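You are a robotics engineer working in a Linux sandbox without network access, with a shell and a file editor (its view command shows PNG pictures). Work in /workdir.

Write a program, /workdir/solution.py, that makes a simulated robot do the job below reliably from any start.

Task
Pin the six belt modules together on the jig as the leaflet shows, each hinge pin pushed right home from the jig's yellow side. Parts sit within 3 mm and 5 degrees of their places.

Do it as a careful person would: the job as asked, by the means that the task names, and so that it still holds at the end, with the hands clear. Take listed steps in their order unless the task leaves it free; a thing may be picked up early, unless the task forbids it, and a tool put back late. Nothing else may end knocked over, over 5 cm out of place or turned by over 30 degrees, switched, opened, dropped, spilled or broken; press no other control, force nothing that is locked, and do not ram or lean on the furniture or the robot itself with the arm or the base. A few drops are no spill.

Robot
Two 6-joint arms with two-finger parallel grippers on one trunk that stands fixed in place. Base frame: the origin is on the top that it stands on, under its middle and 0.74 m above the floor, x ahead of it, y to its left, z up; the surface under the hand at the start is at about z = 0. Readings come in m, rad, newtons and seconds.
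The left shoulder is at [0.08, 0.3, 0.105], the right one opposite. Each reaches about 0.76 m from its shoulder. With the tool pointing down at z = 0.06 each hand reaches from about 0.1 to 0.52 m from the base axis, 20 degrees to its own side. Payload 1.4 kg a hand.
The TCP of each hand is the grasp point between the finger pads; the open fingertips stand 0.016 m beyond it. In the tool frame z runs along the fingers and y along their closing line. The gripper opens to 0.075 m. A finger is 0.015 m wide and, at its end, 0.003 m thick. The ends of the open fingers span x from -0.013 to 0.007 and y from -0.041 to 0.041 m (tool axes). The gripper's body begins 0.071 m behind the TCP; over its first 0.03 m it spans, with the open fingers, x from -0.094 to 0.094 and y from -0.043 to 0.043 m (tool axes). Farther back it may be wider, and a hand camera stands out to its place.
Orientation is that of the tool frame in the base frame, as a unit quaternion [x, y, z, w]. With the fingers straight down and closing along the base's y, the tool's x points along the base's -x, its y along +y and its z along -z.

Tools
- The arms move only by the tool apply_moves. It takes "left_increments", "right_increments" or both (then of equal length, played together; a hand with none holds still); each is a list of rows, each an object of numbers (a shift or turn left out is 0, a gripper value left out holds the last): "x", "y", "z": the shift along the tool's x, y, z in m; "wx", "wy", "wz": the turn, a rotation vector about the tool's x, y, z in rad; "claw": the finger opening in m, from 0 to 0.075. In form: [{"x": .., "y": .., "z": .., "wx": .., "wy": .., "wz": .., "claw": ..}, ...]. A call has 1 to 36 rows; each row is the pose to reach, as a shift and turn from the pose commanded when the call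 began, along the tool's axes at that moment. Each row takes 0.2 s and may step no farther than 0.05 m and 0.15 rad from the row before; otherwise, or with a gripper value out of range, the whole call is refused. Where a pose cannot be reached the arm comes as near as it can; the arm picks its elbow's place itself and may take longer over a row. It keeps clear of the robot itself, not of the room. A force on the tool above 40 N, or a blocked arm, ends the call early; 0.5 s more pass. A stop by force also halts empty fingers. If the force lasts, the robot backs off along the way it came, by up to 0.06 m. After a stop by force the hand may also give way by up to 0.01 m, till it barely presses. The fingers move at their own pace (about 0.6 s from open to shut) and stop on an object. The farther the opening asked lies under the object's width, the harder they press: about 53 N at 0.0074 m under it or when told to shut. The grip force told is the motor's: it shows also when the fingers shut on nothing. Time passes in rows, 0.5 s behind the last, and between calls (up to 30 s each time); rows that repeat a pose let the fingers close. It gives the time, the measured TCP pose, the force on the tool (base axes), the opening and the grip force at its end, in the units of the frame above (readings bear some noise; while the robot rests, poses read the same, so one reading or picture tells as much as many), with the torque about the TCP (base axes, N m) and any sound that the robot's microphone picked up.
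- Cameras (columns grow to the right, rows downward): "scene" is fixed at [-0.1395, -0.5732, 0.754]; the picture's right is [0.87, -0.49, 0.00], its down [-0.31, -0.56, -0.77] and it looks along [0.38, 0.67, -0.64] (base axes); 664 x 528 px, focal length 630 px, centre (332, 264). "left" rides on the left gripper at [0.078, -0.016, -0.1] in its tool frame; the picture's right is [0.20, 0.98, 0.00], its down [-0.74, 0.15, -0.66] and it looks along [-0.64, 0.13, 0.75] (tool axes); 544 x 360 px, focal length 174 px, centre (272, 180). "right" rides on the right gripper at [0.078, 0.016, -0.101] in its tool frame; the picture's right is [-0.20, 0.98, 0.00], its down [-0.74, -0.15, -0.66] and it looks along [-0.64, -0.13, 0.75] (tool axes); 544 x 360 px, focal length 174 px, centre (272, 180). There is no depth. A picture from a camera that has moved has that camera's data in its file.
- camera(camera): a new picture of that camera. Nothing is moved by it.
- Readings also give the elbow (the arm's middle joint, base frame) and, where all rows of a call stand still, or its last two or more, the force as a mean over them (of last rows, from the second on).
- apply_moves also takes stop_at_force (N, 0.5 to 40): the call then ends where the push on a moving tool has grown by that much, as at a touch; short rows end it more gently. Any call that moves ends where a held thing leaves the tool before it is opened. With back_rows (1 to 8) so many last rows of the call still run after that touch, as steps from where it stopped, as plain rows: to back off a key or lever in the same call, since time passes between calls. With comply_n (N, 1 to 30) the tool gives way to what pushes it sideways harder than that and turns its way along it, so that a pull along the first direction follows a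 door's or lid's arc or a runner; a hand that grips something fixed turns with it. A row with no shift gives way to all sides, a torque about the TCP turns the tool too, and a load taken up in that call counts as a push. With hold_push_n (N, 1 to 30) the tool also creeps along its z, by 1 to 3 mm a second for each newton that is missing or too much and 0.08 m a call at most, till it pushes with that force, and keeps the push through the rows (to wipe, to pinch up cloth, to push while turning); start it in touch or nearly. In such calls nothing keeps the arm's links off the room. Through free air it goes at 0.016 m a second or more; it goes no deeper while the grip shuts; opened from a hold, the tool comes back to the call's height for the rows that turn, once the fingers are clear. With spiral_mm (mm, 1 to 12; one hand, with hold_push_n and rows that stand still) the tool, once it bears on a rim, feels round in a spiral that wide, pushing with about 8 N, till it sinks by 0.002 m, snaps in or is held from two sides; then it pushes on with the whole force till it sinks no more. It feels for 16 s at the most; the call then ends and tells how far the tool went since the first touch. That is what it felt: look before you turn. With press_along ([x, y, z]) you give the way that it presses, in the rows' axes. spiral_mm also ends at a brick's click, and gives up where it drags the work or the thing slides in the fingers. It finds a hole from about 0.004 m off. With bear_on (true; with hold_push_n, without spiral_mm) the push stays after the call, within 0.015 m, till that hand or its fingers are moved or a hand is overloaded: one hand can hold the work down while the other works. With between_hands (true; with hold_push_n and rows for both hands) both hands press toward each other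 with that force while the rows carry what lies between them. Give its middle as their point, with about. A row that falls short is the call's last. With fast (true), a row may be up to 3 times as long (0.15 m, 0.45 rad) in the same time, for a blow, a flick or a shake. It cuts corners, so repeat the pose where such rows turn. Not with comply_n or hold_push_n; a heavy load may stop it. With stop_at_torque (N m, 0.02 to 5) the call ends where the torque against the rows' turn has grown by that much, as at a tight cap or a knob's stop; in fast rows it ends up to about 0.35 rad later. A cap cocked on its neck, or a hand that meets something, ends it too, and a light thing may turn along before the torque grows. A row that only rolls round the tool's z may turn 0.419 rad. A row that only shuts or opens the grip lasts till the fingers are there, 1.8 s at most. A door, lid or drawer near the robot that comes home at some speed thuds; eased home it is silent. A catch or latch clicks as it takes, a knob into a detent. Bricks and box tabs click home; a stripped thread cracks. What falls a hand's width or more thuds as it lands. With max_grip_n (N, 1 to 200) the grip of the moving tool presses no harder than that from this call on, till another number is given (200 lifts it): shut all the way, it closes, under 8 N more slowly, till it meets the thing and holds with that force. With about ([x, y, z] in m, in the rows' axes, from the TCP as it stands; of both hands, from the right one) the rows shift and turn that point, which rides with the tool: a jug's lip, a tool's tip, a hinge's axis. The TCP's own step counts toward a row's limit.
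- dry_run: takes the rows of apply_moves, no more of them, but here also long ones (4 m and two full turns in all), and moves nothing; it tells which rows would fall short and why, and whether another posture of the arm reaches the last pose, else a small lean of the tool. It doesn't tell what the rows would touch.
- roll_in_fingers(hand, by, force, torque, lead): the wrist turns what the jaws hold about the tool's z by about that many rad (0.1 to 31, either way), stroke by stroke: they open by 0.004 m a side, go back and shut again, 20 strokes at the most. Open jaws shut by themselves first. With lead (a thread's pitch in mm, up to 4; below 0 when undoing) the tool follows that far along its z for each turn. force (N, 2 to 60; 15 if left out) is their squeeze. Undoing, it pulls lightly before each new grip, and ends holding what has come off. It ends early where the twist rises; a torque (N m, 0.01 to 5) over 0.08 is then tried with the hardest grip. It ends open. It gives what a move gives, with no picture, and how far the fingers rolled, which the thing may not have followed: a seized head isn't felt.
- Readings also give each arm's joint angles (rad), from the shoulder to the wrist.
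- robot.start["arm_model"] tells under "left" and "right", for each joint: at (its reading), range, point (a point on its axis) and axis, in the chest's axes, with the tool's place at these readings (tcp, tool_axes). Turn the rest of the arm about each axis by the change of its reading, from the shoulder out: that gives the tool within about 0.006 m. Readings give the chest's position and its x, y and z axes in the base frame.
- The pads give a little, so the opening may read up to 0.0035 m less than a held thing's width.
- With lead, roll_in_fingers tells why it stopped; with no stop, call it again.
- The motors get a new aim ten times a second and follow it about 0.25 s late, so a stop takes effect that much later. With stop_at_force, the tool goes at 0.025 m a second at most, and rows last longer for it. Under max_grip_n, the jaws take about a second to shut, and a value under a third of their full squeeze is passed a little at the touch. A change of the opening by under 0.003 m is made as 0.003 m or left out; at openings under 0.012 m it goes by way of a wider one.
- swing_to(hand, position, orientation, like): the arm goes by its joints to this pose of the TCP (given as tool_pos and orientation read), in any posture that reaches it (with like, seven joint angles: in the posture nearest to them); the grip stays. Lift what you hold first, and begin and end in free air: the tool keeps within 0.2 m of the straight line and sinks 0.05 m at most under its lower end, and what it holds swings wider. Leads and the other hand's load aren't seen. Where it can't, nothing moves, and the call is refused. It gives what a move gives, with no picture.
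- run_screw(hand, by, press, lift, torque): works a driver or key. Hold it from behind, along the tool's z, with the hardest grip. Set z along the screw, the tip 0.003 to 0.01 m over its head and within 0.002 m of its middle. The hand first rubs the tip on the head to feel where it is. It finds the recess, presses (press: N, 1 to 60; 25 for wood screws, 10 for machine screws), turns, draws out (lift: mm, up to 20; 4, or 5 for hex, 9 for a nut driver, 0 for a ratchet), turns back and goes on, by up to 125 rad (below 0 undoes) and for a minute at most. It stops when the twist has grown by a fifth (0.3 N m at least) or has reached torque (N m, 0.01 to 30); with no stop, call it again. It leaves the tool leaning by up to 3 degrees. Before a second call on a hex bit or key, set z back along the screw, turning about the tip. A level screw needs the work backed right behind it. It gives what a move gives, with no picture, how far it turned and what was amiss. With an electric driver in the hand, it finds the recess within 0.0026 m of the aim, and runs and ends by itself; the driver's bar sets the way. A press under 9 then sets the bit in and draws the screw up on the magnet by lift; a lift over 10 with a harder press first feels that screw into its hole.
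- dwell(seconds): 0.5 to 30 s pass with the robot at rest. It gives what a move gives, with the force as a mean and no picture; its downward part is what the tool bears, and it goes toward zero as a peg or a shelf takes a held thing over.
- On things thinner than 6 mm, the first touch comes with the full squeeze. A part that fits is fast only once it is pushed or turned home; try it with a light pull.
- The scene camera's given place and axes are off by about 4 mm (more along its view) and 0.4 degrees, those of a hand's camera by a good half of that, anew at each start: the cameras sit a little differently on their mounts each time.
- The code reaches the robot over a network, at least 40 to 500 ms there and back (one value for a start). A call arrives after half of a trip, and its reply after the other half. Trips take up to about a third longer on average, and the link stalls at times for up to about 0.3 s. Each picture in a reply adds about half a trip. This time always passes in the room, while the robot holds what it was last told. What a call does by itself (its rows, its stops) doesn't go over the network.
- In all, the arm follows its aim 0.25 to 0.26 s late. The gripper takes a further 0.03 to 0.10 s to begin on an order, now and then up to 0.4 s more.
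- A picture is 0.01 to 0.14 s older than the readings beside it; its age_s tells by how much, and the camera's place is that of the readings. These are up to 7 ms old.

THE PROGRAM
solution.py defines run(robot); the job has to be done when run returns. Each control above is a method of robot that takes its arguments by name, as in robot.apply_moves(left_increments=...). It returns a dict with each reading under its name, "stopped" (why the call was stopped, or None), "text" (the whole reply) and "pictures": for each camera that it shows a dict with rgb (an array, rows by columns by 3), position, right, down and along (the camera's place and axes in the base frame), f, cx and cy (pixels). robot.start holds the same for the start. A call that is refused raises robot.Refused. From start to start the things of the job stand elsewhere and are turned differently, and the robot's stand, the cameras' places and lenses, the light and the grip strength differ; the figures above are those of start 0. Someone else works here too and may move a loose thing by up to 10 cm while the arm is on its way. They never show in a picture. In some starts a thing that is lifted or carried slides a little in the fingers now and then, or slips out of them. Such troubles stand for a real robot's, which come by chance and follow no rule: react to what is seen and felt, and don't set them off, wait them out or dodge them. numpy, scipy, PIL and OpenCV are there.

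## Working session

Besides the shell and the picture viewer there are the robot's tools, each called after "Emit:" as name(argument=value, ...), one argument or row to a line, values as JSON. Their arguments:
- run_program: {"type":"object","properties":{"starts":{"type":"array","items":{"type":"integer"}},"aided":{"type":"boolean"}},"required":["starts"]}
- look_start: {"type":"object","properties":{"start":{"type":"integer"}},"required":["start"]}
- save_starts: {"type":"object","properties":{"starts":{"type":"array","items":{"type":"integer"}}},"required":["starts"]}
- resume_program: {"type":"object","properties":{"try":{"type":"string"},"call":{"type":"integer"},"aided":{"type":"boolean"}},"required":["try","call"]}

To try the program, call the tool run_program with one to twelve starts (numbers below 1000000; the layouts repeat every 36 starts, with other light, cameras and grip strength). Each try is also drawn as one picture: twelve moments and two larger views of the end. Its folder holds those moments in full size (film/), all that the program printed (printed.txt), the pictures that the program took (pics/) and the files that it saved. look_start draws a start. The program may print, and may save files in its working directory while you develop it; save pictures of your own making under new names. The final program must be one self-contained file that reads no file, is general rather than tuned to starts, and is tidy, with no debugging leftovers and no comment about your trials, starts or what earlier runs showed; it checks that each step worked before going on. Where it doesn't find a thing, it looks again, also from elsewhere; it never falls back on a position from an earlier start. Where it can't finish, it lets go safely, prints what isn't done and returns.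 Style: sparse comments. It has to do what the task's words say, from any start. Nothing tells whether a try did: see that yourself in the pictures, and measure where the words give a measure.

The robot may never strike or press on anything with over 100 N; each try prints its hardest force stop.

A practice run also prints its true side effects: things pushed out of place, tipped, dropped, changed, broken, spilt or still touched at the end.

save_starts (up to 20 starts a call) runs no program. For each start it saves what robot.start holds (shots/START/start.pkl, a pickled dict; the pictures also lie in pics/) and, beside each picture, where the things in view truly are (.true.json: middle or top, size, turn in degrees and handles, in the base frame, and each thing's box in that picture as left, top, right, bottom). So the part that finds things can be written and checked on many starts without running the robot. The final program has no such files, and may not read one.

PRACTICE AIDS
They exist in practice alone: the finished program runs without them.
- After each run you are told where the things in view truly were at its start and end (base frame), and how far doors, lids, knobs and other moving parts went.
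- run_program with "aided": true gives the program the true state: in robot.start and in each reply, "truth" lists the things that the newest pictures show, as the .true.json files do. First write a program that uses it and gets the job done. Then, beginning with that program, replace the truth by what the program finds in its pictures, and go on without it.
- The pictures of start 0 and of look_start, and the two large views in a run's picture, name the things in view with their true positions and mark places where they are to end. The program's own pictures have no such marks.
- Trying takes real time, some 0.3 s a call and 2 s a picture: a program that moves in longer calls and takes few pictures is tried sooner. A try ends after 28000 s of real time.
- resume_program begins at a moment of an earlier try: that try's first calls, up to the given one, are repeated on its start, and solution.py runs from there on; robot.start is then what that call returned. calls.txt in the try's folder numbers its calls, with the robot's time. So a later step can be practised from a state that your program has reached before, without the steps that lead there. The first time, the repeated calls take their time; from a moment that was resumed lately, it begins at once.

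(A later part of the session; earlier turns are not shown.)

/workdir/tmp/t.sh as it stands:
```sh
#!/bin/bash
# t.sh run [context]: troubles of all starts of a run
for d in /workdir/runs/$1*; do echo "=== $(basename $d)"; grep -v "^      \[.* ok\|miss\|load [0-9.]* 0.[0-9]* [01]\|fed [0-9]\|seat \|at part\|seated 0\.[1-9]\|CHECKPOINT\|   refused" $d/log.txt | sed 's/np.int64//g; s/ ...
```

```bash
cd /workdir; cat src/f_motion.py src/b_arm.py
```

```text
# ---------------------------------------------------------------- the arms

def beads(*strings):
    """Balls (x, y, z, radius) from rows (first, last, count) in mm."""
    return np.vstack([np.linspace(*string) for string in strings]) * MM


def skin(shape, spacing):
    """Points on the edges of a shape's solids."""
    points = np.vstack([np.linspace(a, b, int(norm(b - a) / spacing) + 2)
                        for solid in shape for a, b, _, _ in Solid(solid.corners / MM, OTHER).edges])
    return points[np.unique((points / (.4 * spacing)).round(), axis=0, return_index=True)[1]]


# Balls that fill the trunk and the links, each in its own frame; the gripper's are in the tool's.
TORSO = beads([(0, 0, 10, 58), (0, 0, 20, 58), 2], [(0, 0, 60, 40), (-8, 0, 90, 40), 2],
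              [(-14, 0, 110, 28), (-155, 0, 560, 28), 14])
POST = [beads([(0, 0, 20, 39), (0, 0, 62, 39), 3], [(20, -14, 105, 38), (20, 14, 105, 38), 2]),
        beads([(0, 0, 40, 34), (0, 0, 240, 34), 8])]
LINKS = [beads([(0, 0, 0, 50), (-50, 0, 40, 50), 3], [(-60, 0, 75, 33), (-60, 0, 215, 33), 6]),
         beads([(0, -10, 0, 36), (0, 10, 0, 36), 2], [(-25, 0, 40, 35), (-55, 0, 74, 35), 2]),
         beads([(0, 0, 0, 35), (0, 0, 50, 35), 3]),
         beads(*([(x, -38, -76, 19), (x, 38, -76, 19), 5] for x in (-78, -55, -30, -7)),
               [(-10, 0, -115, 12), (60, -16, -120, 12), 5], [(87, -16, -111, 23), (87, -16, -111, 23), 1])]
# The robot itself keeps these shells of the same links and of a finger off the rounded boxes (centre, half size, radius)
# of each arm's foot, turret and upper arm, of the trunk and of its mast.
SHELLS = [beads([(-58, 0, 76, 39), (-58, 0, 216, 32), 6]),
          beads([(-2, -10, 7, 43), (6, 10, 0, 42), 2], [(-24, 0, 42, 36), (-70, 0, 77, 33), 3]),
          beads([(0, 0, -10, 32), (1, -1, 60, 31), 3]),
          beads([(-71, -20, -83, 28), (-76, 23, -72, 21), 4], [(-41, -27, -81, 18), (-43, 27, -77, 17), 4],
                [(-6, -20, -78, 21), (-9, 32, -80, 16), 5], [(-9, 5, -115, 9), (65, -18, -125, 9), 6],
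                [(81, -19, -110, 19), (98, -15, -109, 6), 2])]
FINGER_SHELL = beads([(2, 1, 9, 9), (0, 9, -15, 7), 4], [(-8, -1, 11, 6), (-36, 9, -30, 10), 5],
                     [(2, 1, -5, 9), (0, 23, -63, 9), 4], [(-20, 8, -31, 10), (-79, 13, -63, 20), 5])
FOOT, TURRET, UPPER_ARM, TRUNK, MAST = (np.array(boxes) * MM for boxes in (
    [(0, 0, 32, 33, 99, 32, 5)], [(10, 0, 84, 1, 29, 4, 28), (21, 0, 104, 8, 2, 4, 36)],
    [(0, 0, 22, 7, 6, 21, 35), (-1, 0, 160, 5, 6, 90, 27)], [(-5, 0, 17, 17, 11, 17, 36), (-1, 0, 65, 8, 6, 20, 21)],
    [(-2, 0, 239, 8, 3, 241, 13)]))
FIXED = [(pose(BASES[0]), FOOT), (pose(BASES[1]), FOOT), (pose(), TRUNK), (pose([-.008, 0, .11], rot(-.335 * Y)), MAST)]
FINGER_SKIN = skin(SHAPES["finger+"].blocks, 5 * MM)
LOAD_SKIN = {kind: skin(SHAPES[kind].blocks, 12 * MM) for kind in (WHITE, BLUE, ORANGE)}
MOUNT = pose([.078, -.016, -.101], Rotation.from_matrix(
    [[.2035, -.7386, -.6427], [.9791, .1535, .1337], [0, -.6564, .7544]]).as_matrix())

OPEN = 0.075
BRISK = 0.19                                                    # m / s
STIFFNESS = np.array([80, 80, 80, 10, 10, 10])                  # N m / rad
FRICTION = np.array([.003, .0055, .005, .004, .003, .004])       # rad by which a moving joint trails
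BIAS = np.array([.02, .02, .02, .04, .04, .04])                 # how far the joints truly stand from their readings
PLAY = np.array([.003, .004, .004, .006, .006, .006])           # the part of that which changes with posture
SHIVER = np.outer(np.linspace(.023, .005, 11) * (-1) ** np.arange(11), [.6, 1, -1, 1, .8, .8])


class Trouble(Exception):
    """A step did not work out."""


class NoWay(Trouble):
    """No hand can take a step at all."""


class Arm:
    def __init__(self, world, robot, hand):
        self.world, self.robot, self.hand, self.side = world, robot, hand, SIDE[hand]
        self.bias, self.play = Unknown(world, np.zeros(6), BIAS), Unknown(world, np.zeros(6), PLAY)
        mount = np.diag([1, self.side, 1, 1]) @ MOUNT @ np.diag([self.side, 1, 1, 1])
        self.camera = Body(world, None, mount, spread(2 * MM, 2 * MM, .003, .003), self)
        self.fingers = [Body(world, kind, pose(), np.zeros(6), self) for kind in ("finger+", "finger-")]
        self.gripper = self.fingers + [Body(world, "palm", pose(), np.zeros(6), self)]
        self.read, self.cached = np.zeros(6), (None, None)
        self.note(robot.start)
        self.command, self.lagging = tool_pose(hand, self.read), False
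        world.arms.append(self)

    def note(self, reply):
        read = np.delete(np.array(reply[self.hand + "_joint angles"], float), 2)
        miss = reply[self.hand + "_tool_pos"] - tool_pose(self.hand, read)[:3, 3]
        J = jacobian(self.hand, read)[:3]
        self.latest = read + J.T @ np.linalg.solve(J @ J.T + .002 * np.eye(3), miss), reply[self.hand + "_width"]
        self.assume(*self.latest)

    def assume(self, read, width):
        kept = np.exp(-norm(read - self.read))
        self.play.value = kept * self.play.value
        self.play.fade(kept, PLAY)
        self.read, self.width = read, width
        for finger, side in zip(self.fingers, (1, -1)):
            finger.value = pose(side * width / 2 * Y)

    @property
    def offset(self):
        return self.bias.value + self.play.value

    @property
    def q(self):
        return self.read + self.offset

    @property
    def other(self):
        return next(arm for arm in self.world.arms if arm is not self)

    @property
    def pose(self):
        key = self.q.tobytes()
        if key != self.cached[0]:
            self.cached = key, tool_pose(self.hand, self.q)
        return self.cached[1]

    @property
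    def load(self):
        return next((b for b in self.world.bodies if b.parent is self and b not in self.gripper), None)

    def sway(self):
        H = np.zeros((6, len(self.world.cov)))
        H[:, self.bias.slot] = H[:, self.play.slot] = twist_at(self.pose[:3, 3]) @ jacobian(self.hand, self.q)
        return H

    def balls(self, q, links=LINKS, first=2):
        frames = link_frames(self.hand, q)
        places = np.concatenate([carry(frames[..., k, :, :], balls[:, :3] * [1, self.side, 1])
                                 for k, balls in enumerate(links, first)], -2)
        radii = np.broadcast_to(np.vstack(links)[:, 3:], places.shape[:-1] + (1,))
        return np.concatenate([places, radii], -1)

    # -- room to move

    def room(self, qs, width, load=None, ignore=(), floor=0.0, alone=False):
        """Per posture, three clearances: of the bulky parts, of the fingers and the load (kind, pose), and from the robot."""
        balls = self.balls(qs)
        fine = [(FINGER_SKIN + width / 2 * Y) * [1, side, 1] for side in (1, -1)]
        held = carry(load[1], LOAD_SKIN[load[0]]) if load else np.zeros((0, 3))
        fine = carry(tool_pose(self.hand, qs), np.vstack([*fine, held]))
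        things = [(b.shape, b.pose) for b in self.world.bodies if not isinstance(b.parent, Arm) and b not in ignore]
        bulky = (np.minimum(nearness(things, balls[..., :3], .08), self.world.inward(balls)) - balls[..., 3]).min(1)
        slim = np.minimum(nearness(things, fine, .03), fine[..., 2] - floor).min(1)
        others = self.other.parked if alone else self.other.q
        return np.array([bulky, slim, np.min([self.berth(qs - self.offset, width, others - self.other.offset),
                                              self.berth(qs, width, others, held[::4]) + 4 * MM], 0)])

    def berth(self, qs, width, others, held=np.zeros((0, 3))):
        """How far the robot's own check is from stopping the arm, with the other arm in this posture."""
        fingers = [(FINGER_SHELL + [0, width / 2, 0, 0]) * [1, side, 1, 1] for side in (1, -1)]
        hand = np.vstack([SHELLS[3], *fingers, np.insert(held * [1, self.side, 1], 3, 4 * MM, 1)])
        balls, own, far = self.balls(qs, [*SHELLS[:3], hand]), link_frames(self.hand, qs), link_frames(self.other.hand, others)
        gaps = [clearance(balls, T, boxes) for T, boxes in FIXED + [(own[:, 0], TURRET), (far[0], TURRET), (far[1], UPPER_ARM)]]
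        gaps.append(clearance(balls[:, len(SHELLS[0]) + len(SHELLS[1]):], own[:, 1], UPPER_ARM))
        return np.min(gaps + [apart(balls, self.other.balls(others)) - 10 * MM], 0)

    def indoors(self, q):
        balls = self.balls(q)
        return (self.world.inward(balls) - balls[:, 3]).min() > .015

    @property
    def parked(self):
        """Turned as far away from the other arm as the room allows, and right round if the jig stands close by."""
        if self.world.jig.present and norm(self.world.jig.place - BASES[0] * [1, self.side, 1]) < .19:
            return lookout(-2.5, .8)
        return next(filter(self.indoors, PARKINGS), PARKINGS[-1])

    def park(self):
        if norm(self.q - self.parked) > .25:
            self.go(self.route(self.parked, self.width), BRISK)

    def route(self, goal, width):
        """Joint waypoints to the goal that keep clear of everything known."""
        start, load = self.q, self.load and (self.load.kind, self.load.value)
        wanted = np.minimum([.012, .018, .02], self.room(np.array([start, goal]), width, load, floor=.04).min(1) - MM)

        def clear(a, b):
            qs = np.linspace(a, b, int(abs(b - a).max() / .035) + 2)
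            return all((self.room(part, width, load, floor=.04).T >= wanted).all() for part in (qs[::5], qs))

        rng, scatter, rise = np.random.default_rng(0), np.array([.5, .6, .5, .4, .2, .6]), [0, -.6, 0, 0, 0, 0]
        for size in np.r_[0, np.linspace(.05, 1, 300)]:
            vias = [start + (goal - start) * share + size * (scatter * rng.normal(size=6) + rise)
                    for share in np.sort(rng.random(rng.integers(1, 3) * (size > 0)))]
            path = [start, *(np.clip(via, LOW + [.1, .1, .45, .1, .3, .1], HIGH - .1) for via in vias), goal]
            if all(map(clear, path, path[1:])):
                return path[1:]
        raise Trouble(f"the {self.hand} arm finds no free way")

    # -- moving

    def nominal(self, qs):
        """The tool's poses as the robot reads them at these true joint postures."""
        return tool_pose(self.hand, np.clip(np.array(qs) - self.offset, LOW, HIGH))

    def rows(self, poses, claw):
        rows, last = [], np.zeros(3)
        for T in inv(self.command) @ poses:
            turn = rotvec(T[:3, :3])
            last = min(turn, turn - 2 * np.pi * unit(turn), key=lambda vector: norm(vector - last))
            rows.append(dict(zip(("x", "y", "z", "wx", "wy", "wz"), map(float, np.r_[T[:3, 3], last]))))
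        if claw is not None:
            rows[0]["claw"] = float(np.clip(claw, 0, OPEN))
        return {self.hand + "_increments": rows}

    def send(self, qs, claw=None):
        """Plays true joint postures, one a row."""
        poses = self.nominal(qs)
        while len(poses):
            turns = np.array([norm(gap(self.command, T)[3:]) for T in poses[1:36]])
            count = 1 + np.cumprod(turns < 2.6).sum()
            try:
                reply = self.robot.apply_moves(**self.rows(poses[:count], claw))
            except self.robot.Refused as why:
                raise Trouble(f"a move was refused: {why}") from why
            for arm in self.world.arms:
                arm.note(reply)
            self.command, poses = poses[count - 1], poses[count:]
            if reply["stopped"] or any("out of reach" in key for key in reply):
                self.command = tool_pose(self.hand, self.read)
                raise Trouble(f"the {self.hand} arm fell short: {reply['stopped'] or 'out of reach'}")

    def paced(self, path, speed):
        """Rows along joint waypoints that begin at the commanded posture and ease in and out."""
        rows, start = [], self.aimed
        for a, b in zip([start, *path], path):
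            poses = tool_pose(self.hand, np.linspace(a, b, 9))
            steps = np.array([gap(A, B) for A, B in zip(poses, poses[1:])])
            count = int(8 * max(norm(steps[:, :3]).max() / (.2 * speed), norm(steps[:, 3:]).max() / .1)) + 1
            if count > 3:
                shares = np.cumsum(np.r_[.3, .6, np.ones(count - 1), .6, .3])
            else:
                shares = np.arange(1., count + 1)
            rows += [a + (b - a) * share / shares[-1] for share in shares]
        return rows

    def go(self, path, speed=.15, claw=None, settle=False):
        """Follows joint waypoints. To settle is to shake off the joints' friction at the end."""
        rows = self.paced(path, speed)
        moves = np.diff([self.q, *rows], axis=0)
        rows = list(rows + FRICTION * np.tanh(moves / .002))
        shivers = path[-1] + SHIVER
        shivers = shivers[self.berth(shivers - self.offset, self.width, self.other.read) > 2 * MM]
        rows += [*shivers, path[-1]] if settle else rows[-1:]
        self.send(rows, claw)
        lag, lagged = gap(self.command, tool_pose(self.hand, self.read)), self.lagging
        self.lagging = norm(lag[:3]) > .02 or norm(lag[3:]) > .08
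        if self.lagging:
            self.command = nudged(self.command, lagged * lag)
            raise Trouble(f"the {self.hand} arm is held up")
        self.command = nudged(self.command, .35 * settle * lag)

    @property
    def aimed(self):
        return joints_for(self.hand, self.command) + self.offset

    def inch(self, T):
        """A short move in which each joint's command leads it by what friction was seen to take."""
        start, goal = self.aimed, self.posture(T)
        way = np.sign(goal - self.q)
        end = np.where(abs(goal - self.q) < .001, start, goal + way * np.clip((start - self.q) * way, .9 * FRICTION, 4 * FRICTION))
        self.send([end, end])

    def trim(self, T, tolerance, tries=4):
        """Corrects until the tool is near enough, and gives the miss that is left."""
        for _ in range(tries):
            if (abs(gap(self.pose, T)[:3]) > tolerance).any():
                self.inch(T)
        return gap(self.pose, T)[:3]

    def grip(self, opening):
        rows = self.paced([self.q if opening else self.aimed], BRISK)
        self.send(rows + rows[-1:] * 3, opening)

    def press(self, T, force):
        """Leans on something at this pose: the joints are sent as far beyond it as the force will bend them."""
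        q = self.posture(T)
        bend = jacobian(self.hand, q)[:3].T @ force / STIFFNESS
        rise = np.linspace(0, 1, int(norm(force) / 1.5) + 3)[1:]
        self.send([q + share * bend for share in (*rise, 1, *rise[::-1], 0)])
        self.play.doubt(PLAY)

    def posture(self, T):
        q = joints_for(self.hand, T)
        if slack(q - self.offset) < 0:
            raise Trouble(f"the {self.hand} arm cannot reach that far")
        return q

    def nearest(self, T):
        """The posture within the joints' limits that comes nearest to a pose; the tool leans if it has to."""
        low, high = LOW + self.offset + .01, HIGH + self.offset - .01
        return least_squares(lambda q: gap(tool_pose(self.hand, q), T) * np.repeat([100, 3], 3),
                             np.clip(self.q, low + .001, high - .001), bounds=(low, high)).x

    def travel(self, T, claw=None):
        if claw is not None and claw < self.width - 5 * MM:
            self.grip(claw)
        self.go(self.route(self.posture(T), max(self.width, claw or 0)), claw=claw)

    def line(self, poses):
        """Poses on straight lines from the present one through the given ones."""
        for A, B in zip((self.pose, *poses), poses):
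            count = int(norm(gap(A, B)[:3]) / .03) + 1
            yield from (nudged(A, gap(A, B) * (k + 1) / count) for k in range(count))

    def slide(self, *poses, speed=.06, settle=False):
        self.go([self.posture(T) for T in self.line(poses)], speed, settle=settle)

    def withdraw(self, *poses):
        self.go([self.nearest(T) for T in self.line(poses)], .06)


def nearness(things, points, far, table=True):
    """Distance of points from the table and from things (shape, pose), exact up to far."""
    distance = points[..., 2].copy() if table else np.full(points.shape[:-1], far)
    for shape, T in things:
        local = carry(inv(T), points)
        near = ((local > shape.corners.min(0) - far) & (local < shape.corners.max(0) + far)).all(-1)
        if near.any():
            distance[near] = np.min([distance[near]] + [block.outside(local[near]) for block in shape.blocks], 0)
    return distance


def clearance(balls, T, boxes):
    """The least gap between balls and rounded boxes in a frame, per posture."""
    local = (balls[..., :3] - T[..., None, :3, 3]) @ T[..., :3, :3]
    return np.min([norm(np.maximum(abs(local - b[:3]) - b[3:6], 0)) - b[6] - balls[..., 3] for b in boxes], (0, 2))


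def apart(a, b):
    """The least gap between moving balls and balls at rest, per posture."""
    square = dot(a[..., :3], a[..., :3])[..., None] + dot(b[:, :3], b[:, :3]) - 2 * a[..., :3] @ b[:, :3].T
    return (np.sqrt(np.maximum(square, 0)) - a[..., 3:] - b[:, 3]).min((1, 2))


# ---------------------------------------------------------------- kinematics
# Joint values are those of the left arm; the right arm is its mirror image.

SIDE = {"left": 1, "right": -1}
LOW = np.array([-2.583, -1.536, 0.035, -1.536, 0.035, -2.059])
HIGH = np.array([3.019, 2.059, 3.054, 1.536, 3.107, 2.059])
OFFSETS = np.array([[.06, .3, 0], [.02, 0, .105], [0, 0, .264], [-.06, 0, .245], [0, 0, .074], [0, 0, .1663]])
BASES = np.array([OFFSETS[0], OFFSETS[0] * [1, -1, 1]])
AXES = np.array([-Z, Y, Y, Y, -X, -Z])
ZEROS = np.array([0, 0, 0, 0, np.pi / 2, 0])
TCP_OFFSET = 0.044
DOWN = np.diag([-1., 1., -1.])


def link_frames(hand, q):
    """Frames of the six links for joint values (..., 6); the last one is the tool's."""
    q = np.asarray(q) - ZEROS
    frames, T = [], np.eye(4)
    for j, (offset, axis) in enumerate(zip(OFFSETS, AXES)):
        K, angle = skew(axis), q[..., j, None, None]
        step = np.tile(pose(offset), q.shape[:-1] + (1, 1))
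        step[..., :3, :3] += np.sin(angle) * K + (1 - np.cos(angle)) * (K @ K)
        T = T @ step
        frames.append(T)
    frames[-1] = T @ pose(TCP_OFFSET * X)
    mirror = np.array([1, SIDE[hand], 1, 1])
    return np.stack(frames, -3) * np.outer(mirror, mirror)


def tool_pose(hand, q):
    return link_frames(hand, q)[..., 5, :, :]


def joints_for(hand, T):
    """Joint values for tool poses (..., 4, 4); NaN where the arm is too short."""
    mirror = np.array([1, SIDE[hand], 1, 1])
    T = T * np.outer(mirror, mirror)
    x, y, z, p = np.moveaxis(T[..., :3, :], -1, 0)
    wrist = p - OFFSETS[5, 2] * z - TCP_OFFSET * x - OFFSETS[0]
    heading = np.arctan2(wrist[..., 1], wrist[..., 0])
    out = np.stack([np.cos(heading), np.sin(heading), 0 * heading], -1)
    across = np.cross(Z, out)
    pitch = np.arctan2(dot(z, out), z[..., 2]) % (2 * np.pi)
    u = dot(wrist, out) - OFFSETS[4, 2] * np.sin(pitch) - OFFSETS[1, 0]
    v = wrist[..., 2] - OFFSETS[4, 2] * np.cos(pitch) - OFFSETS[1, 2]
    upper, fore = norm(OFFSETS[2:4])
    with np.errstate(invalid="ignore"):
        bend = np.arccos((u * u + v * v - upper ** 2 - fore ** 2) / (2 * upper * fore))
    shoulder = np.arctan2(u, v) - np.arctan2(fore * np.sin(bend), upper + fore * np.cos(bend))
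    elbow = bend + np.arctan2(-OFFSETS[3, 0], OFFSETS[3, 2])
    return np.stack([-heading, shoulder, elbow, pitch - shoulder - elbow,
                     np.arccos(np.clip(-dot(z, across), -1, 1)),
                     np.arctan2(-dot(x, across), dot(y, across))], -1)


def slack(q):
    """How far the joints are from their limits, in rad."""
    return np.nan_to_num(np.minimum(q - LOW, HIGH - q), nan=-1).min(-1)


def jacobian(hand, q):
    T = tool_pose(hand, q)
    return np.stack([gap(T, moved) for moved in tool_pose(hand, q + 1e-5 * np.eye(6))], 1) / 1e-5
```

```bash
cd /workdir; bash tmp/t.sh 042 3 | cut -c1-220 | head -120
```

```text
=== 042_start396
PUSH 0 left 7.04 lean -30 roll -30 yaw 90
   pushed [  3.5  -0.2  -1.9   3.  -15.    8.2]
   pin out 3.93 None [ 0.  -0.2 -0.2]
TROUBLE pin 1 is not home a pin does not go home
=== 042_start399
=== 042_start415
PLAN 1 [335.9 -62.    8. ] right 0.03 turn 1 grip 58 open 0.07 variant 1 rest None []
      [65] 1 FAIL s0.00 [-0. -0. -0. -0.  0. -0.]
TROUBLE module 3 is not on the jig something is not where it was
=== 042_start418
=== 042_start422
=== 042_start424
=== 042_start432
PUSH 0 left 7.91 lean -30 roll -30 yaw 90
   pushed [  4.2  -0.   -3.1   3.5 -27.3   3. ]
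   pin out 3.85 0.90 [-0.  -0.2 -0.1]
TROUBLE pin 1 is not home a pin does not go home
--
PLAN 4 [ 209.6 -136.4   20.8] left 2.58 turn 2 grip 4 open 0.02 variant 9 rest None []
   width 0.01
   !! 344 apply_moves stopped in row 7 (left hand): the held thing left the tool; the commanded pose is now the measured one {'stopped in row 7 (left hand)': 'the held thing left the tool; the command
TROUBLE pin 4 is not home the left arm fell short: stopped in row 7 (left hand): the held thing left the tool; the commanded pose is now the measured one
=== 042_start435
   pushed [ 17.5   1.7  -2.    4.7 -40.1  40.1]
      [227] 4 FAIL s0.00 
   pin out 16.09 0.0 [ 0.  -0.  -0.7]
TROUBLE pin 5 is not home a pin is not in its hinge
=== 042_start451
PLAN 4 [ 219.5 -541.3   20.6] right 7.99 turn 3 grip 15 open 0.02 variant 0 rest [ 300.  -192.3    0. ] [(0, 0, 62), (0, 20, 62)]
   width 0.01
   load 0.43 0.8 3.89
TROUBLE pin 3 is not home a part is not in the fingers as it was
=== 042_start458
=== 042_start460
PLAN 1 [276.9 -35.    8. ] right 0.0 turn 1 grip 59 open 0.07 variant 1 rest None []
      [21] 1 FAIL s0.00 [ 1.2  3.3  4.8  6.3 -4.3  1.4]
      [21] 1 FAIL s0.00 [ 1.   2.4  3.8  5.1 -3.4  1. ]
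TROUBLE module 1 is not on the jig something is not where it was
=== 042_start468
PLAN 4 [300.   79.7   4.5] right 19.14 turn 3 grip 71 open 0.02 variant 55 rest None []
   width 0.00
   !! 171 apply_moves None {'right ': "row 1 (row 1: the arm would meet the robot's body; short by 0.00 m and 0.0 rad)"}
TROUBLE pin 1 is not home the right arm fell short: out of reach
--
PLAN 4 [300.   78.3   4.5] right 21.0 turn 3 grip 71 open 0.02 variant 55 rest None []
   width 0.00
   !! 197 apply_moves None {'right ': "row 1 (row 1: the arm would meet the robot's body; short by 0.00 m and 0.0 rad)"}
TROUBLE pin 1 is not home the right arm fell short: out of reach
PLAN 4 [ 325.4 -425.6  241.6] right 22.44 turn 0 grip 0 open [] variant 0 rest [300.   78.2   0. ] [(1, 0, 71), (1, 55, 71)]
TROUBLE pin 1 is not home no hand can bring a part to its place
--
PUSH 1 left 3.48 lean -20 roll 0 yaw 270
   pushed [  2.5  -1.   -0.5  -4.5 -14.1  -5.5]
   pin out -0.71 0.98 [-0.  -0.3  0. ]
TROUBLE pin 1 is not home no hand can bring a part to its place
--
PUSH 2 left 2.46 lean -20 roll -15 yaw 270
   pushed [  3.3  -1.5   0.1  -5.4 -15.1  -3.2]
   pin out -0.98 0.99 [-0.  -0.3  0.1]
TROUBLE pin 1 is not home no hand can bring a part to its place
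--
PUSH 3 left 0.22 lean 10 roll 30 yaw 270
   pushed [-0.7  0.1 -0.4 -2.   0.7  0.5]
   pin out -0.29 1.0 [ 0.   0.1 -0.1]
TROUBLE pin 1 is not home no hand can bring a part to its place
--
PUSH 4 left 0.15 lean 10 roll 15 yaw 270
   pushed [-0.7  0.2  0.2 -1.1 -5.9 -2. ]
   pin out 0.18 0.98 [-0.  -0.3 -0. ]
TROUBLE pin 1 is not home no hand can bring a part to its place
```

```bash
cd /workdir; grep -n "" runs/042_start468/log.txt | sed -n '/pin 1/,$p' | cut -c1-200 | head -150; ls runs/042_start468; cat tmp/p2.py tmp/ck.py
```

```text
206:CHECKPOINT pin 1 is not home 136
207:PLAN 4 [216.1  -3.7  20.8] right 16.4 turn 3 grip 13 open 0.024 variant 0 rest [300.   79.8   0. ] [(1, 0, 72), (1, 40, 72)]
208:      [142] jig ok s0.82 [-14.1 -14.7  17.7   7.6   5.2  -4.7]
209:      [142] rack ok s0.83 [ 0.1 -0.1 -0.3  0.3  0.  -0.9]
210:      [144] jig ok s0.83 [ -7.5  -9.3  10.   11.3  -0.2 -15.4]
211:      [144] rack ok s0.80 [ 0.1  0.2 -0.6  0.8  0.6 -0.8]
212:   miss [ 0.1 -0.7  0.3 -1.3 -4.  -2.2]
213:      [147] jig ok s0.84 [-8.  -8.8  9.7 15.4  5.9 -9.3]
214:      [147] rack ok s0.80 [-0.2 -0.2 -0.   0.4  0.1 -0.1]
215:   at part [-0.8  0.3 -0.2  3.2 -1.6 -2.4]
216:   width 0.0106
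217:      [150] jig ok s0.82 [ -2.  -18.1  12.5  16.4   2.7  -6.5]
218:      [150] rack ok s0.83 [ 0.3  0.1  0.4 -0.8 -0.7  1.4]
219:      [150] 4 ok s0.80 
220:      [150] 4 ok s0.80 
221:   load 0.8 0.8 0.63
222:      [152] jig ok s0.83 [ -3.9 -10.5   8.7  19.5  -4.1 -12.6]
223:      [152] 4 ok s0.82 
224:      [152] 4 ok s0.86 
225:   load 0.82 0.86 0.41
226:CHECKPOINT pin 1 is not home 155
227:PLAN 4 [300.   79.7   4.5] right 19.14 turn 3 grip 71 open 0.024 variant 55 rest None []
228:      [158] jig ok s0.82 [-9.  -6.3  4.8 10.8  0.1 -6. ]
229:      [158] 4 ok s0.74 [ 0.  -0.1  0.  -0.   0.1 -0. ]
230:      [160] jig ok s0.80 [ -5.2  -6.9   6.5  15.9  -0.1 -17.7]
231:      [160] 4 ok s0.72 [ 0.   0.   0.1 -0.1 -0.   0.1]
232:   miss [ 1.2 -0.1 -0.5  4.8 -3.   0.8]
233:      [165] jig ok s0.78 [ -9.2  -8.    7.9  12.6   0.1 -18. ]
234:      [165] 4 ok s0.61 [-0.  -0.2  0.   0.1  0.3 -0.2]
235:   at part [-2.  -1.4 -0.2 -5.   9.1 -3. ]
236:   width 0.0046
237:      [168] jig ok s0.82 [-2.9 -4.3  8.6  7.9 -8.3 -7. ]
238:      [168] 4 ok s0.81 
239:      [168] 4 ok s0.85 
240:   load 0.81 0.85 0.49
241:      [170] jig ok s0.80 [ -5.9  -9.4  16.2  36.6   5.9 -16.8]
242:   !! 171 apply_moves None {'right hand out of reach, approached as far as the arm can': "row 1 (row 1: the arm would meet the robot's body; short by 0.003 m and 0.0 rad)"}
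243:TROUBLE pin 1 is not home the right arm fell short: out of reach
244:CHECKPOINT pin 1 is not home 172
245:PLAN 4 [ 324.2 -424.2  237.2] right 21.39 turn 0 grip 0 open [] variant 0 rest [300.   78.4   0. ] [(1, 0, 71), (1, 55, 71)]
246:      [176] jig ok s0.82 [-7.7 -5.7  5.8  7.8 -3.  -3.5]
247:      [176] 4 ok s0.80 
248:      [176] 4 ok s0.82 
249:   load 0.8 0.82 0.5
250:CHECKPOINT pin 1 is not home 179
251:PLAN 4 [300.   78.3   4.5] right 21.0 turn 3 grip 71 open 0.024 variant 55 rest None []
252:      [182] jig ok s0.82 [-7.9 -6.3  5.2  8.6 -0.7 -5.7]
253:      [182] 4 ok s0.73 [-0.  -0.1  0.1 -0.   0.   0. ]
254:      [184] jig ok s0.81 [ -5.1  -9.   10.4   9.   -2.9 -17.3]
255:      [184] 4 ok s0.67 [ 0.1  0.1  0.1 -0.2 -0.2  0.2]
256:   miss [ 2.  -1.7  4.4 -4.6 -4.1 -3.9]
257:      [186] jig ok s0.80 [ -5.9  -8.3   7.3  16.3   2.1 -19.6]
258:      [186] 4 ok s0.74 [-0.  -0.1  0.   0.   0.1 -0.1]
259:   miss [ 0.6 -0.9  1.4  1.6 -2.3 -2.9]
260:      [191] jig ok s0.79 [ -8.4  -8.7   8.5  11.7  -0.5 -18.9]
261:      [191] 4 ok s0.52 [-0.  -0.2  0.   0.   0.2 -0.2]
262:   at part [-0.6 -1.3 -0.2 -6.4  9.  -4.4]
263:   width 0.0046
264:      [194] jig ok s0.83 [-2.8 -3.8  8.7  7.4 -8.1 -4. ]
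265:      [194] 4 ok s0.75 
266:      [194] 4 ok s0.85 
267:   load 0.75 0.85 0.58
268:      [196] jig ok s0.81 [ -4.6 -10.1  17.3  37.2   7.9 -16.5]
269:   !! 197 apply_moves None {'right hand out of reach, approached as far as the arm can': "row 1 (row 1: the arm would meet the robot's body; short by 0.006 m and 0.0 rad)"}
270:TROUBLE pin 1 is not home the right arm fell short: out of reach
271:CHECKPOINT pin 1 is not home 198
272:PLAN 4 [ 325.4 -425.6  241.6] right 22.44 turn 0 grip 0 open [] variant 0 rest [300.   78.2   0. ] [(1, 0, 71), (1, 55, 71)]
273:      [202] jig ok s0.85 [ -8.7 -11.3  11.9   7.7  -6.   -9.4]
274:      [202] 4 ok s0.75 
275:      [202] 4 ok s0.80 
276:   load 0.75 0.8 0.84
277:CHECKPOINT pin 1 is not home 205
278:TROUBLE pin 1 is not home no hand can bring a part to its place
279:      [209] jig ok s0.92 [ 0.4 -5.4 -1.3  0.7 -1.   0.8]
280:      [209] rack ok s0.90 [-0.8 -1.1  0.4  0.  -0.7 -1. ]
281:      [209] 1 ok s0.85 
282:   seated 0.8453639522309986 [ 0.1 -0.1 -0.1  2.   6.2  4.7]
283:      [209] 2 ok s0.86 
284:   seated 0.8561752764841347 [-0.   0.2 -0.5  3.5 10.9  5.1]
285:      [211] jig ok s0.90 [-0.7 -0.1 -1.   0.9  4.3  0.6]
286:      [211] rack ok s0.84 [ 0.3  0.4 -0.2 -0.1  0.4  0.7]
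287:      [211] 1 ok s0.89 
288:   seated 0.8908478784709004 [-0.1  0.1 -0.1 -3.3  9.1 -1.7]
289:      [211] 1 ok s0.94 
290:   seated 0.9362948028956276 [ -0.2  -0.1   0.1 -16.9   5.3  -3.9]
291:      [215] jig ok s0.85 [-1.   0.6  0.9  3.5 -1.1 -0.4]
292:      [215] 2 ok s0.86 
293:   seated 0.8576583288285946 [  0.4   0.9  -1.9 -21.2   5.8  19.9]
294:      [215] 1 ok s0.84 
295:   seated 0.842157156696784 [-0.2 -0.1  1.3 36.3  5.1 10. ]
296:CHECKPOINT pin 2 is not home 215
297:PLAN 4 [299.9  78.2   4.5] left 8.76 turn 3 grip 64 open 0.024 variant 39 rest None []
298:      [220] jig ok s0.91 [ 0.8  0.6 -1.5  2.1  6.8  2.9]
299:      [220] 4 ok s0.87 [ 0.1 -0.1  0.  -0.   0.1 -0. ]
300:      [222] jig ok s0.90 [ 0.8  0.7 -0.5  0.4  2.  -1.4]
301:      [222] 4 ok s0.74 [ 0.1 -0.   0.  -0.   0.1  0. ]
302:   miss [-0.2  0.2 -0.2  0.2  1.1  4.8]
303:      [224] jig ok s0.87 [-0.2  1.5  0.4 -0.   1.4 -1.7]
304:      [224] 4 ok s0.70 [-0.  -0.2 -0.  -0.1  0.2  0. ]
305:   at part [-0.2 -0.7  0.5 -1.6  2.5  2.6]
306:   width 0.0046
307:      [227] jig ok s0.91 [ 1.6 -0.7 -0.6 -0.3 -1.9  1.3]
308:      [227] 4 ok s0.79 
309:      [227] 4 ok s0.85 
310:   load 0.79 0.85 0.56
311:      [229] jig ok s0.91 [ 0.8  0.5 -0.4 -6.9  5.6  2.4]
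312:      [229] 4 ok s0.77 
313:      [229] 4 ok s0.88 
314:   load 0.77 0.88 0.75
315:      [231] jig ok s0.93 [ 1.8 -0.2 -0.2 -1.8 -0.1 -1. ]
316:      [231] 4 ok s0.78 
317:      [231] 4 ok s0.83 
318:   load 0.78 0.83 0.83
319:   miss [-0.2  0.6  0.3  2.4  0.7  0.1]
320:   fed 57 [ 0.1 -0.5  1.4]
321:   fed 52 [-0.1 -0.1  0.1]
322:   fed 48 [-1.2  0.7 -0.9]
323:   fed 44 [ 0.9 -0.  -0.3]
324:   fed 40 [ 0.1 -0.4 -0. ]
325:   fed 36 [ 1.6 -0.5  0.1]
326:   fed 32 [-0.4  0.3 -0. ]
327:      [239] jig ok s0.90 [ 1.5 -1.1  0.5  1.9  2.6  1.7]
328:      [239] 4 ok s0.77 
329:      [239] 4 ok s0.75 
330:   load 0.77 0.75 0.93
331:   fed to 31.244254116746724
332:      [242] jig ok s0.90 [ 0.6 -0.8 -0.5 -1.9  0.7  1.7]
333:      [242] 4 ok s0.84 
334:   pin out 30.02118099362597 0.96351296 [ 0.1  1.2 -2.3]
335:PUSH 1 left 3.48 lean -20 roll 0 yaw 270
336:      [245] jig ok s0.87 [-1.  -2.3 -1.2 -7.2  3.   3.1]
337:      [247] jig ok s0.84 [ 13.7  -6.3  -8.9  -6.3 -25.8  -2.3]
338:   miss [ 0.3 -0.2 -0.1  2.2  4.5  4.6]
339:   pushed [  2.5  -1.   -0.5  -4.5 -14.1  -5.5]
340:      [261] jig ok s0.86 [ 1.8 -0.6 -0.6 -2.4 -0.8  1.8]
341:      [261] 4 ok s0.89 
342:   pin out -0.7152643126639158 0.9852926 [-0.  -0.3  0. ]
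343:CHECKPOINT pin 1 is not home 261
344:TROUBLE pin 1 is not home no hand can bring a part to its place
345:CHECKPOINT pin 3 is not home 263
346:PLAN 4 [212.8 -50.4  20.6] left 5.91 turn 3 grip 42 open 0.024 variant 38 rest None []
347:      [267] jig ok s0.91 [ 0.8  3.6  1.   2.9  9.6 -2.1]
348:      [267] rack ok s0.89 [-0.5  2.2 -0.5  0.5  0.2  0.1]
349:      [269] jig ok s0.91 [ 1.1  0.6 -0.2 -0.7  0.9 -0.7]
350:      [269] rack ok s0.87 [ 0.2  1.6 -0.8  0.9  0.2 -0.2]
351:   miss [ 0.4 -0.1  0.6 -2.8 -1.7  4.2]
352:      [271] jig ok s0.90 [ 0.2 -0.6 -0.   0.1  0.4  0.2]
353:      [271] rack ok s0.90 [ 0.2  0.4 -0.3  0.3 -0.6 -0.6]
354:   at part [-0.3  0.1 -0.3  2.   2.   2.8]
355:   width 0.0046
calls.txt
ck_115.pkl
ck_136.pkl
ck_155.pkl
ck_172.pkl
ck_179.pkl
ck_18.pkl
ck_198.pkl
ck_205.pkl
ck_215.pkl
ck_261.pkl
ck_263.pkl
ck_308.pkl
ck_356.pkl
ck_36.pkl
ck_404.pkl
ck_54.pkl
ck_75.pkl
ck_94.pkl
film
film.png
log.pkl
log.txt
pics
printed.txt
solution.py
exec(open('/workdir/tmp/ck.py').read())
import sys,time
run=sys.argv[1]
_settle=settle
def settle(chains,patience=80):
    r=_settle(chains,patience)
    if r[1] and len(r[1][0])>1:
        for ways,way in zip(sum(r[1],[]),r[2]):
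            arm=ways.scene.arms[way[0]]
            if not ways.stations: continue
            qs=np.array([joints_for(arm.hand,t[way[1:]]) for t,_ in ways.stations])
            print('   ',arm.hand,tuple(map(int,way)),round(ways.costs[way],2),'slack',np.round(slack(qs-arm.bias.value).min(),2),np.round(qs[-1]*100),'room',np.array([arm.room(q[None],w,alone=True,ignore=ways.scene.pins)[:,0] for q,(_,w) in zip(qs,ways.stations)]).min(0)*1e3)
    return r
for n in sys.argv[2:]:
    job=job_at(run,n); t=time.time()
    name,step,number=[s for s in job.todo() if s[1]][0]
    job.take=job.feed_pin=job.seat_module=job.push_pin=job.set_down=lambda *a: (_ for _ in ()).throw(End())
    try: step(number)
    except End: pass
    except Trouble as w: print('T',w)
    print(n,name,round(time.time()-t,1))
"""offline job from a checkpoint, with a robot that accepts every dry run"""
exec(open('/workdir/tmp/lib.py').read())
exec(open('/workdir/src/y_dev.py').read().split('_view = Scene.view')[0])
log=print
def job_at(run,n):
    L=pickle.load(open(f'/workdir/runs/{run}/log.pkl','rb'))
    class R:
        Refused=KeyError; start=unpack(L[0][2])
        def dry_run(**k): return {'text':'ok'}
        def apply_moves(**k): raise End()
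    job=Job(R); set_state(job.scene,pickle.load(open(f'/workdir/runs/{run}/ck_{n}.pkl','rb'))[1])
    def go(arm,path,*a,**k): arm.assume(path[-1]-(arm.q-arm.read),arm.width); arm.latest=arm.read,arm.width; arm.command=tool_pose(arm.hand,arm.read)
    Arm.go=go
    return job
```

```bash
cd /workdir; grep -h "out of reach, approached" runs/0[23]*/log.txt runs/04*/log.txt | cut -c1-330 | tail -40; grep -n "^17[01]\|^19[67]" runs/042_start468/calls.txt | cut -c1-400
```

```text
   !! 486 apply_moves None {'left hand out of reach, approached as far as the arm can': "row 1 (row 1: the arm would meet the robot's body; short by 0.014 m and 0.0 rad)"}
   !! 487 apply_moves None {'left hand out of reach, approached as far as the arm can': "row 1 (row 1: the arm would meet the robot's body; short by 0.011 m and 0.087 rad)"}
   !! 488 apply_moves None {'left hand out of reach, approached as far as the arm can': "row 1 (row 1: the arm would meet the robot's body; short by 0.014 m and 0.0 rad)"}
   !! 489 apply_moves None {'left hand out of reach, approached as far as the arm can': "row 1 (row 1: the arm would meet the robot's body; short by 0.014 m and 0.0 rad)"}
   !! 490 apply_moves None {'left hand out of reach, approached as far as the arm can': "row 1 (row 1: the arm would meet the robot's body; short by 0.014 m and 0.0 rad)"}
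   !! 491 apply_moves None {'left hand out of reach, approached as far as the arm can': "row 1 (row 1: the arm would meet the robot's body; short by 0.01 m and 0.087 rad)"}
   !! 495 apply_moves None {'left hand out of reach, approached as far as the arm can': "row 5 (row 5: the arm would meet the robot's body; short by 0.006 m and 0.017 rad)"}
   !! 510 apply_moves None {'left hand out of reach, approached as far as the arm can': "row 1 (row 1: the arm would meet the robot's body; short by 0.005 m and 0.017 rad)"}
   !! 511 apply_moves None {'left hand out of reach, approached as far as the arm can': "row 1 (row 1: the arm would meet the robot's body; short by 0.008 m and 0.0 rad)"}
   !! 512 apply_moves None {'left hand out of reach, approached as far as the arm can': "row 1 (row 1: the arm would meet the robot's body; short by 0.014 m and 0.0 rad)"}
   !! 513 apply_moves None {'left hand out of reach, approached as far as the arm can': "row 1 (row 1: the arm would meet the robot's body; short by 0.012 m and 0.0 rad)"}
   !! 340 apply_moves None {'right hand out of reach, approached as far as the arm can': "row 2 (row 2: the arm would meet the robot's body; short by 0.003 m and 0.0 rad)"}
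   !! 346 apply_moves None {'right hand out of reach, approached as far as the arm can': "row 2 (row 2: the arm would meet the robot's body; short by 0.009 m and 0.0 rad)"}
   !! 352 apply_moves None {'right hand out of reach, approached as far as the arm can': "row 2 (row 2: the arm would meet the robot's body; short by 0.007 m and 0.017 rad)"}
   !! 358 apply_moves None {'right hand out of reach, approached as far as the arm can': "row 2 (row 2: the arm would meet the robot's body; short by 0.007 m and 0.0 rad)"}
   !! 364 apply_moves None {'right hand out of reach, approached as far as the arm can': "row 2 (row 2: the arm would meet the robot's body; short by 0.008 m and 0.017 rad)"}
   !! 370 apply_moves None {'right hand out of reach, approached as far as the arm can': "row 2 (row 2: the arm would meet the robot's body; short by 0.008 m and 0.017 rad)"}
   !! 376 apply_moves None {'right hand out of reach, approached as far as the arm can': "row 2 (row 2: the arm would meet the robot's body; short by 0.008 m and 0.0 rad)"}
   !! 382 apply_moves None {'right hand out of reach, approached as far as the arm can': "row 2 (row 2: the arm would meet the robot's body; short by 0.007 m and 0.0 rad)"}
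   !! 388 apply_moves None {'right hand out of reach, approached as far as the arm can': "row 2 (row 2: the arm would meet the robot's body; short by 0.009 m and 0.017 rad)"}
   !! 394 apply_moves None {'right hand out of reach, approached as far as the arm can': "row 2 (row 2: the arm would meet the robot's body; short by 0.007 m and 0.0 rad)"}
   !! 206 apply_moves None {'left hand out of reach, approached as far as the arm can': "row 4 (row 4: the arm would meet the robot's body; short by 0.006 m and 0.017 rad)"}
   !! 233 apply_moves None {'right hand out of reach, approached as far as the arm can': 'row 3 (row 3: joint 4 at its end (1 is at the shoulder); short by 0.01 m and 0.017 rad)'}
   !! 270 apply_moves None {'right hand out of reach, approached as far as the arm can': "row 2 (row 2: the arm would meet the robot's body; short by 0.005 m and 0.017 rad)"}
   !! 271 apply_moves None {'right hand out of reach, approached as far as the arm can': "row 2 (row 2: the arm would meet the robot's body; short by 0.005 m and 0.0 rad)"}
   !! 275 apply_moves None {'right hand out of reach, approached as far as the arm can': "row 3 (row 3: the arm would meet the robot's body; short by 0.007 m and 0.017 rad)"}
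   !! 281 apply_moves None {'right hand out of reach, approached as far as the arm can': "row 2 (row 2: the arm would meet the robot's body; short by 0.007 m and 0.035 rad)"}
   !! 294 apply_moves None {'right hand out of reach, approached as far as the arm can': "row 11 (row 11: the arm would meet the robot's body; short by 0.008 m and 0.035 rad)"}
   !! 298 apply_moves None {'right hand out of reach, approached as far as the arm can': "row 3 (row 3: the arm would meet the robot's body; short by 0.003 m and 0.017 rad)"}
   !! 299 apply_moves None {'right hand out of reach, approached as far as the arm can': "row 2 (row 2: the arm would meet the robot's body; short by 0.004 m and 0.0 rad)"}
   !! 303 apply_moves None {'right hand out of reach, approached as far as the arm can': "row 3 (row 3: the arm would meet the robot's body; short by 0.004 m and 0.017 rad)"}
   !! 307 apply_moves None {'right hand out of reach, approached as far as the arm can': "row 3 (row 3: the arm would meet the robot's body; short by 0.006 m and 0.017 rad)"}
   !! 311 apply_moves None {'right hand out of reach, approached as far as the arm can': "row 9 (row 9: the arm would meet the robot's body; short by 0.004 m and 0.017 rad)"}
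   !! 312 apply_moves None {'right hand out of reach, approached as far as the arm can': "row 2 (row 2: the arm would meet the robot's body; short by 0.003 m and 0.0 rad)"}
   !! 316 apply_moves None {'right hand out of reach, approached as far as the arm can': "row 3 (row 3: the arm would meet the robot's body; short by 0.004 m and 0.017 rad)"}
   !! 317 apply_moves None {'right hand out of reach, approached as far as the arm can': "row 2 (row 2: the arm would meet the robot's body; short by 0.008 m and 0.0 rad)"}
   !! 321 apply_moves None {'right hand out of reach, approached as far as the arm can': "row 3 (row 3: the arm would meet the robot's body; short by 0.004 m and 0.017 rad)"}
   !! 322 apply_moves None {'right hand out of reach, approached as far as the arm can': "row 2 (row 2: the arm would meet the robot's body; short by 0.01 m and 0.0 rad)"}
   !! 171 apply_moves None {'right hand out of reach, approached as far as the arm can': "row 1 (row 1: the arm would meet the robot's body; short by 0.003 m and 0.0 rad)"}
   !! 197 apply_moves None {'right hand out of reach, approached as far as the arm can': "row 1 (row 1: the arm would meet the robot's body; short by 0.006 m and 0.0 rad)"}
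170:170 412.7 s camera
171:171 414.2 s apply_moves
196:196 494.4 s camera
197:197 495.9 s apply_moves
```

```bash
cd /workdir; cat src/y_dev.py src/z_run.py; cat tmp/q2.py tmp/rd.py
```

```text
# ---- development only
import pickle, time as _time
np.set_printoptions(precision=1, suppress=True, linewidth=220)
USUAL = {h + k for h in SIDE for k in ('_tool_pos', '_width', '_orientation', '_joint angles', '_finger_force', '_elbow', '_torque', '_wrist_force', '_mean force', " joints allow a turn about the tool's z of")} | {'head pan, tilt', 'chest position', 'chest axes', 'truth', 'text', 'pictures', 'stopped', 'arm_model', 'taken', 'clock'}
class Recorder:
    def __init__(s, robot):
        s.robot, s.log, s.Refused = robot, [], robot.Refused
        s.start = robot.start; s.truth = robot.start.get('truth'); s.keep('start', {}, robot.start)
    def keep(s, name, k, r):
        r = dict(r)
        if r.get('truth'): s.truth = r['truth']
        if 'pictures' in r: r['pictures'] = {c: {**p, 'rgb': cv2.imencode('.png', p['rgb'])[1]} for c, p in r['pictures'].items()}
        s.log.append((name, k, r))
        if name != 'dry_run' and (r.get('stopped') or set(r) - USUAL): log('   !!', len(s.log) - 1 + s.offset, name, r.get('stopped'), {k: r[k] for k in set(r) - USUAL})
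    def __getattr__(s, name):
        def call(**k):
            try: r = getattr(s.robot, name)(**k)
            except s.Refused as why:
                s.log.append(('refused ' + name, k, {'text': str(why)})); log('   !! refused', len(s.log) - 1 + s.offset, name, str(why)[:200]); raise
            s.keep(name, k, r); return r
        return call
    def dump(s): pickle.dump(s.log, open('log.pkl', 'wb')); open('log.txt', 'w').write('\n'.join(LOG) + '\n')

def state_of(sc):
    ids = {id(x): i for i, x in enumerate(sc.unknowns + sc.arms)}
    return dict(cov=sc.cov.astype(np.float64), u=[(u.value, getattr(u, 'present', None), ids.get(id(getattr(u, 'parent', None)))) for u in sc.unknowns],
                arms=[(a.read, a.width, a.command, a.latest) for a in sc.arms], table={k: table_colour(v) for k, v in sc.samples.items()})
def set_state(sc, st):
    L = sc.unknowns + sc.arms; sc.cov = st['cov'].copy()
    for u, (v, p, par) in zip(sc.unknowns, st['u']):
        u.value = v
        if p is not None: u.present = p; u.parent = None if par is None else L[par]
    for a, s in zip(sc.arms, st['arms']): a.read, a.width, a.command, a.latest = s
    sc.samples = {k: [np.tile(v, (100, 100, 1))] * 4 for k, v in st['table'].items()}
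_view = Scene.view
def _v(sc, arm=None):
    st = state_of(sc); v = _view(sc, arm)
    if hasattr(sc.robot, 'log') and isinstance(sc.robot, Recorder):
        sc.robot.log[-1][1]['state'] = st; v.n = len(sc.robot.log) - 1 + sc.robot.offset
    return v
Scene.view = _v
Recorder.offset = 0
_fit = Scene.fit
def _f(sc, view, body, *a, **k):
    ok = _fit(sc, view, body, *a, **k); f = Fit.last
    log(f'      [{getattr(view, "n", "")}] {body.kind} {"ok" if ok else "FAIL"} s{ok:.2f}', f.step[view.camera.parent.play.slot] * 1e3 if view.camera.parent and body.parent is None else '')
    return ok
Scene.fit = _f
_run = Fit.run
def _r(f, *a, **k):
    Fit.last = f; return _run(f, *a, **k)
Fit.run = _r
LOG = []
def log(*a):
    LOG.append(' '.join(map(str, a)))
def checkpoint(job, name):
    r = job.scene.robot; n = len(r.log) - 1 + r.offset
    pickle.dump((n, state_of(job.scene)), open(f'ck_{n}.pkl', 'wb')); log('CHECKPOINT', name, n)
def resumed(robot, run, name):
    log = pickle.load(open(f'/workdir/runs/{run}/log.pkl', 'rb'))
    start = dict(log[0][2]); start['pictures'] = {c: {**p, 'rgb': cv2.imdecode(p['rgb'], 1)} for c, p in start['pictures'].items()}
    n, st = pickle.load(open(f'/workdir/runs/{run}/ck_{name}.pkl', 'rb'))[:2]
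    class R:
        def __getattr__(s, k): return getattr(robot, k)
    r = R(); r.start = start
    rec = Recorder(r); rec.offset = n
    job = Job(rec); set_state(job.scene, st)
    return rec, job

DROP = None
_withdraw, _dropped, _rng = Arm.withdraw, set(), np.random.default_rng()
def _w(arm, *poses):
    load = arm.load
    if DROP and load and id(load) not in _dropped and arm.pose[2, 3] < .05:
        _dropped.add(id(load))
        if _rng.random() < DROP[load.kind]:
            rows = arm.paced([arm.nearest(T) for T in arm.line(poses)], .06); k = _rng.integers(2, len(rows) - 1)
            arm.send(rows[:k]); log('DROP', load.kind, load.place * 1e3)
            try: arm.send(rows[k:], arm.width + 5 * MM)
            except Trouble: pass
            arm.send(rows[-1:] * 4, arm.width + 5 * MM); arm.grip(0.0)
            raise Trouble('dropped on purpose')
    return _withdraw(arm, *poses)
Arm.withdraw = _w
_survey = Scene.survey
def _s(sc, views):
    lost = sc.lost; _survey(sc, views)
    for b in lost:
        if b.present and b.kind in HANDLING and len(sc.robot.log) > 30 and sc.robot.truth:
            t = min(sc.robot.truth, key=lambda t: norm(np.array(t['centre'][:2]) - b.place[:2]))
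            log('   FOUND', b.kind, b.place * 1e3, 'yaw %.0f pitch %.0f' % (np.degrees(np.arctan2(b.pose[1, 0], b.pose[0, 0])) - 90, np.degrees(np.arcsin(b.pose[2, 0]))), 'truth', t['name'], np.array(t['centre']) * 1e3, t['yaw'], t.get('foot_top_z'))
Scene.survey = _s

RESUME = None
def run(robot):
    if RESUME: robot, job = resumed(robot, *RESUME)
    else: robot = Recorder(robot); job = Job(robot)
    try:
        if RESUME: job.start = lambda: None
        try:
            job.work()
        except Trouble as why:
            print("Stopped:", why)
        job.finish()
        print('troubles', sum(l.startswith('TROUBLE') for l in LOG), 'odd', sum('!!' in l for l in LOG), 'calls', len(robot.log))
    finally: robot.dump()
exec(open('/workdir/tmp/v.py').read().split("if __name__")[0])
L,off,sc=load(sys.argv[1]); hand=sys.argv[2]; arm=next(a for a in sc.arms if a.hand==hand)
for n in range(int(sys.argv[3]),int(sys.argv[4])+1):
    name,k,r=L[n-off]
    if name=='camera':
        v,_=view_at(L,off,sc,n); sc.fit(v,sc.jig)
        print(n,'truth',[(t['name'][:5],np.array(t['centre'])*1e3,t['yaw'],t['tilt'],t['foot_top_z']) for t in r.get('truth',[]) if t['centre'][2]>.025 and abs(t['centre'][1]-arm.pose[1,3])<.04 and t['name']!='leaflet']); continue
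    if name!='apply_moves' or hand+'_increments' not in k: continue
    arm.note(r)
    print(n,len(k[hand+'_increments']),'tip',carry(arm.pose,FINGERTIP)*1e3,'z',arm.pose[:3,2]*100,'F',np.array(r[hand+'_wrist_force']),'w %.1f'%(r[hand+'_width']*1e3), r['stopped'] or '')
exec(open('/workdir/tmp/v.py').read().split("if __name__")[0])
L,off,sc=load(sys.argv[1]); hand=sys.argv[2]
for n in range(int(sys.argv[3]),int(sys.argv[4])+1):
    name,k,r=L[n-off]
    if name!='apply_moves': print(n,name); continue
    rows=k.get(hand+'_increments')
    print(n,len(rows) if rows else 0,np.array(r[hand+'_tool_pos'])*1e3,'F',np.array(r[hand+'_wrist_force']),'T',np.array(r[hand+'_torque'])*100,'w %.1f'%(r[hand+'_width']*1e3),'q',np.array(r[hand+'_joint angles'])*1e3, r['stopped'] or '')
```

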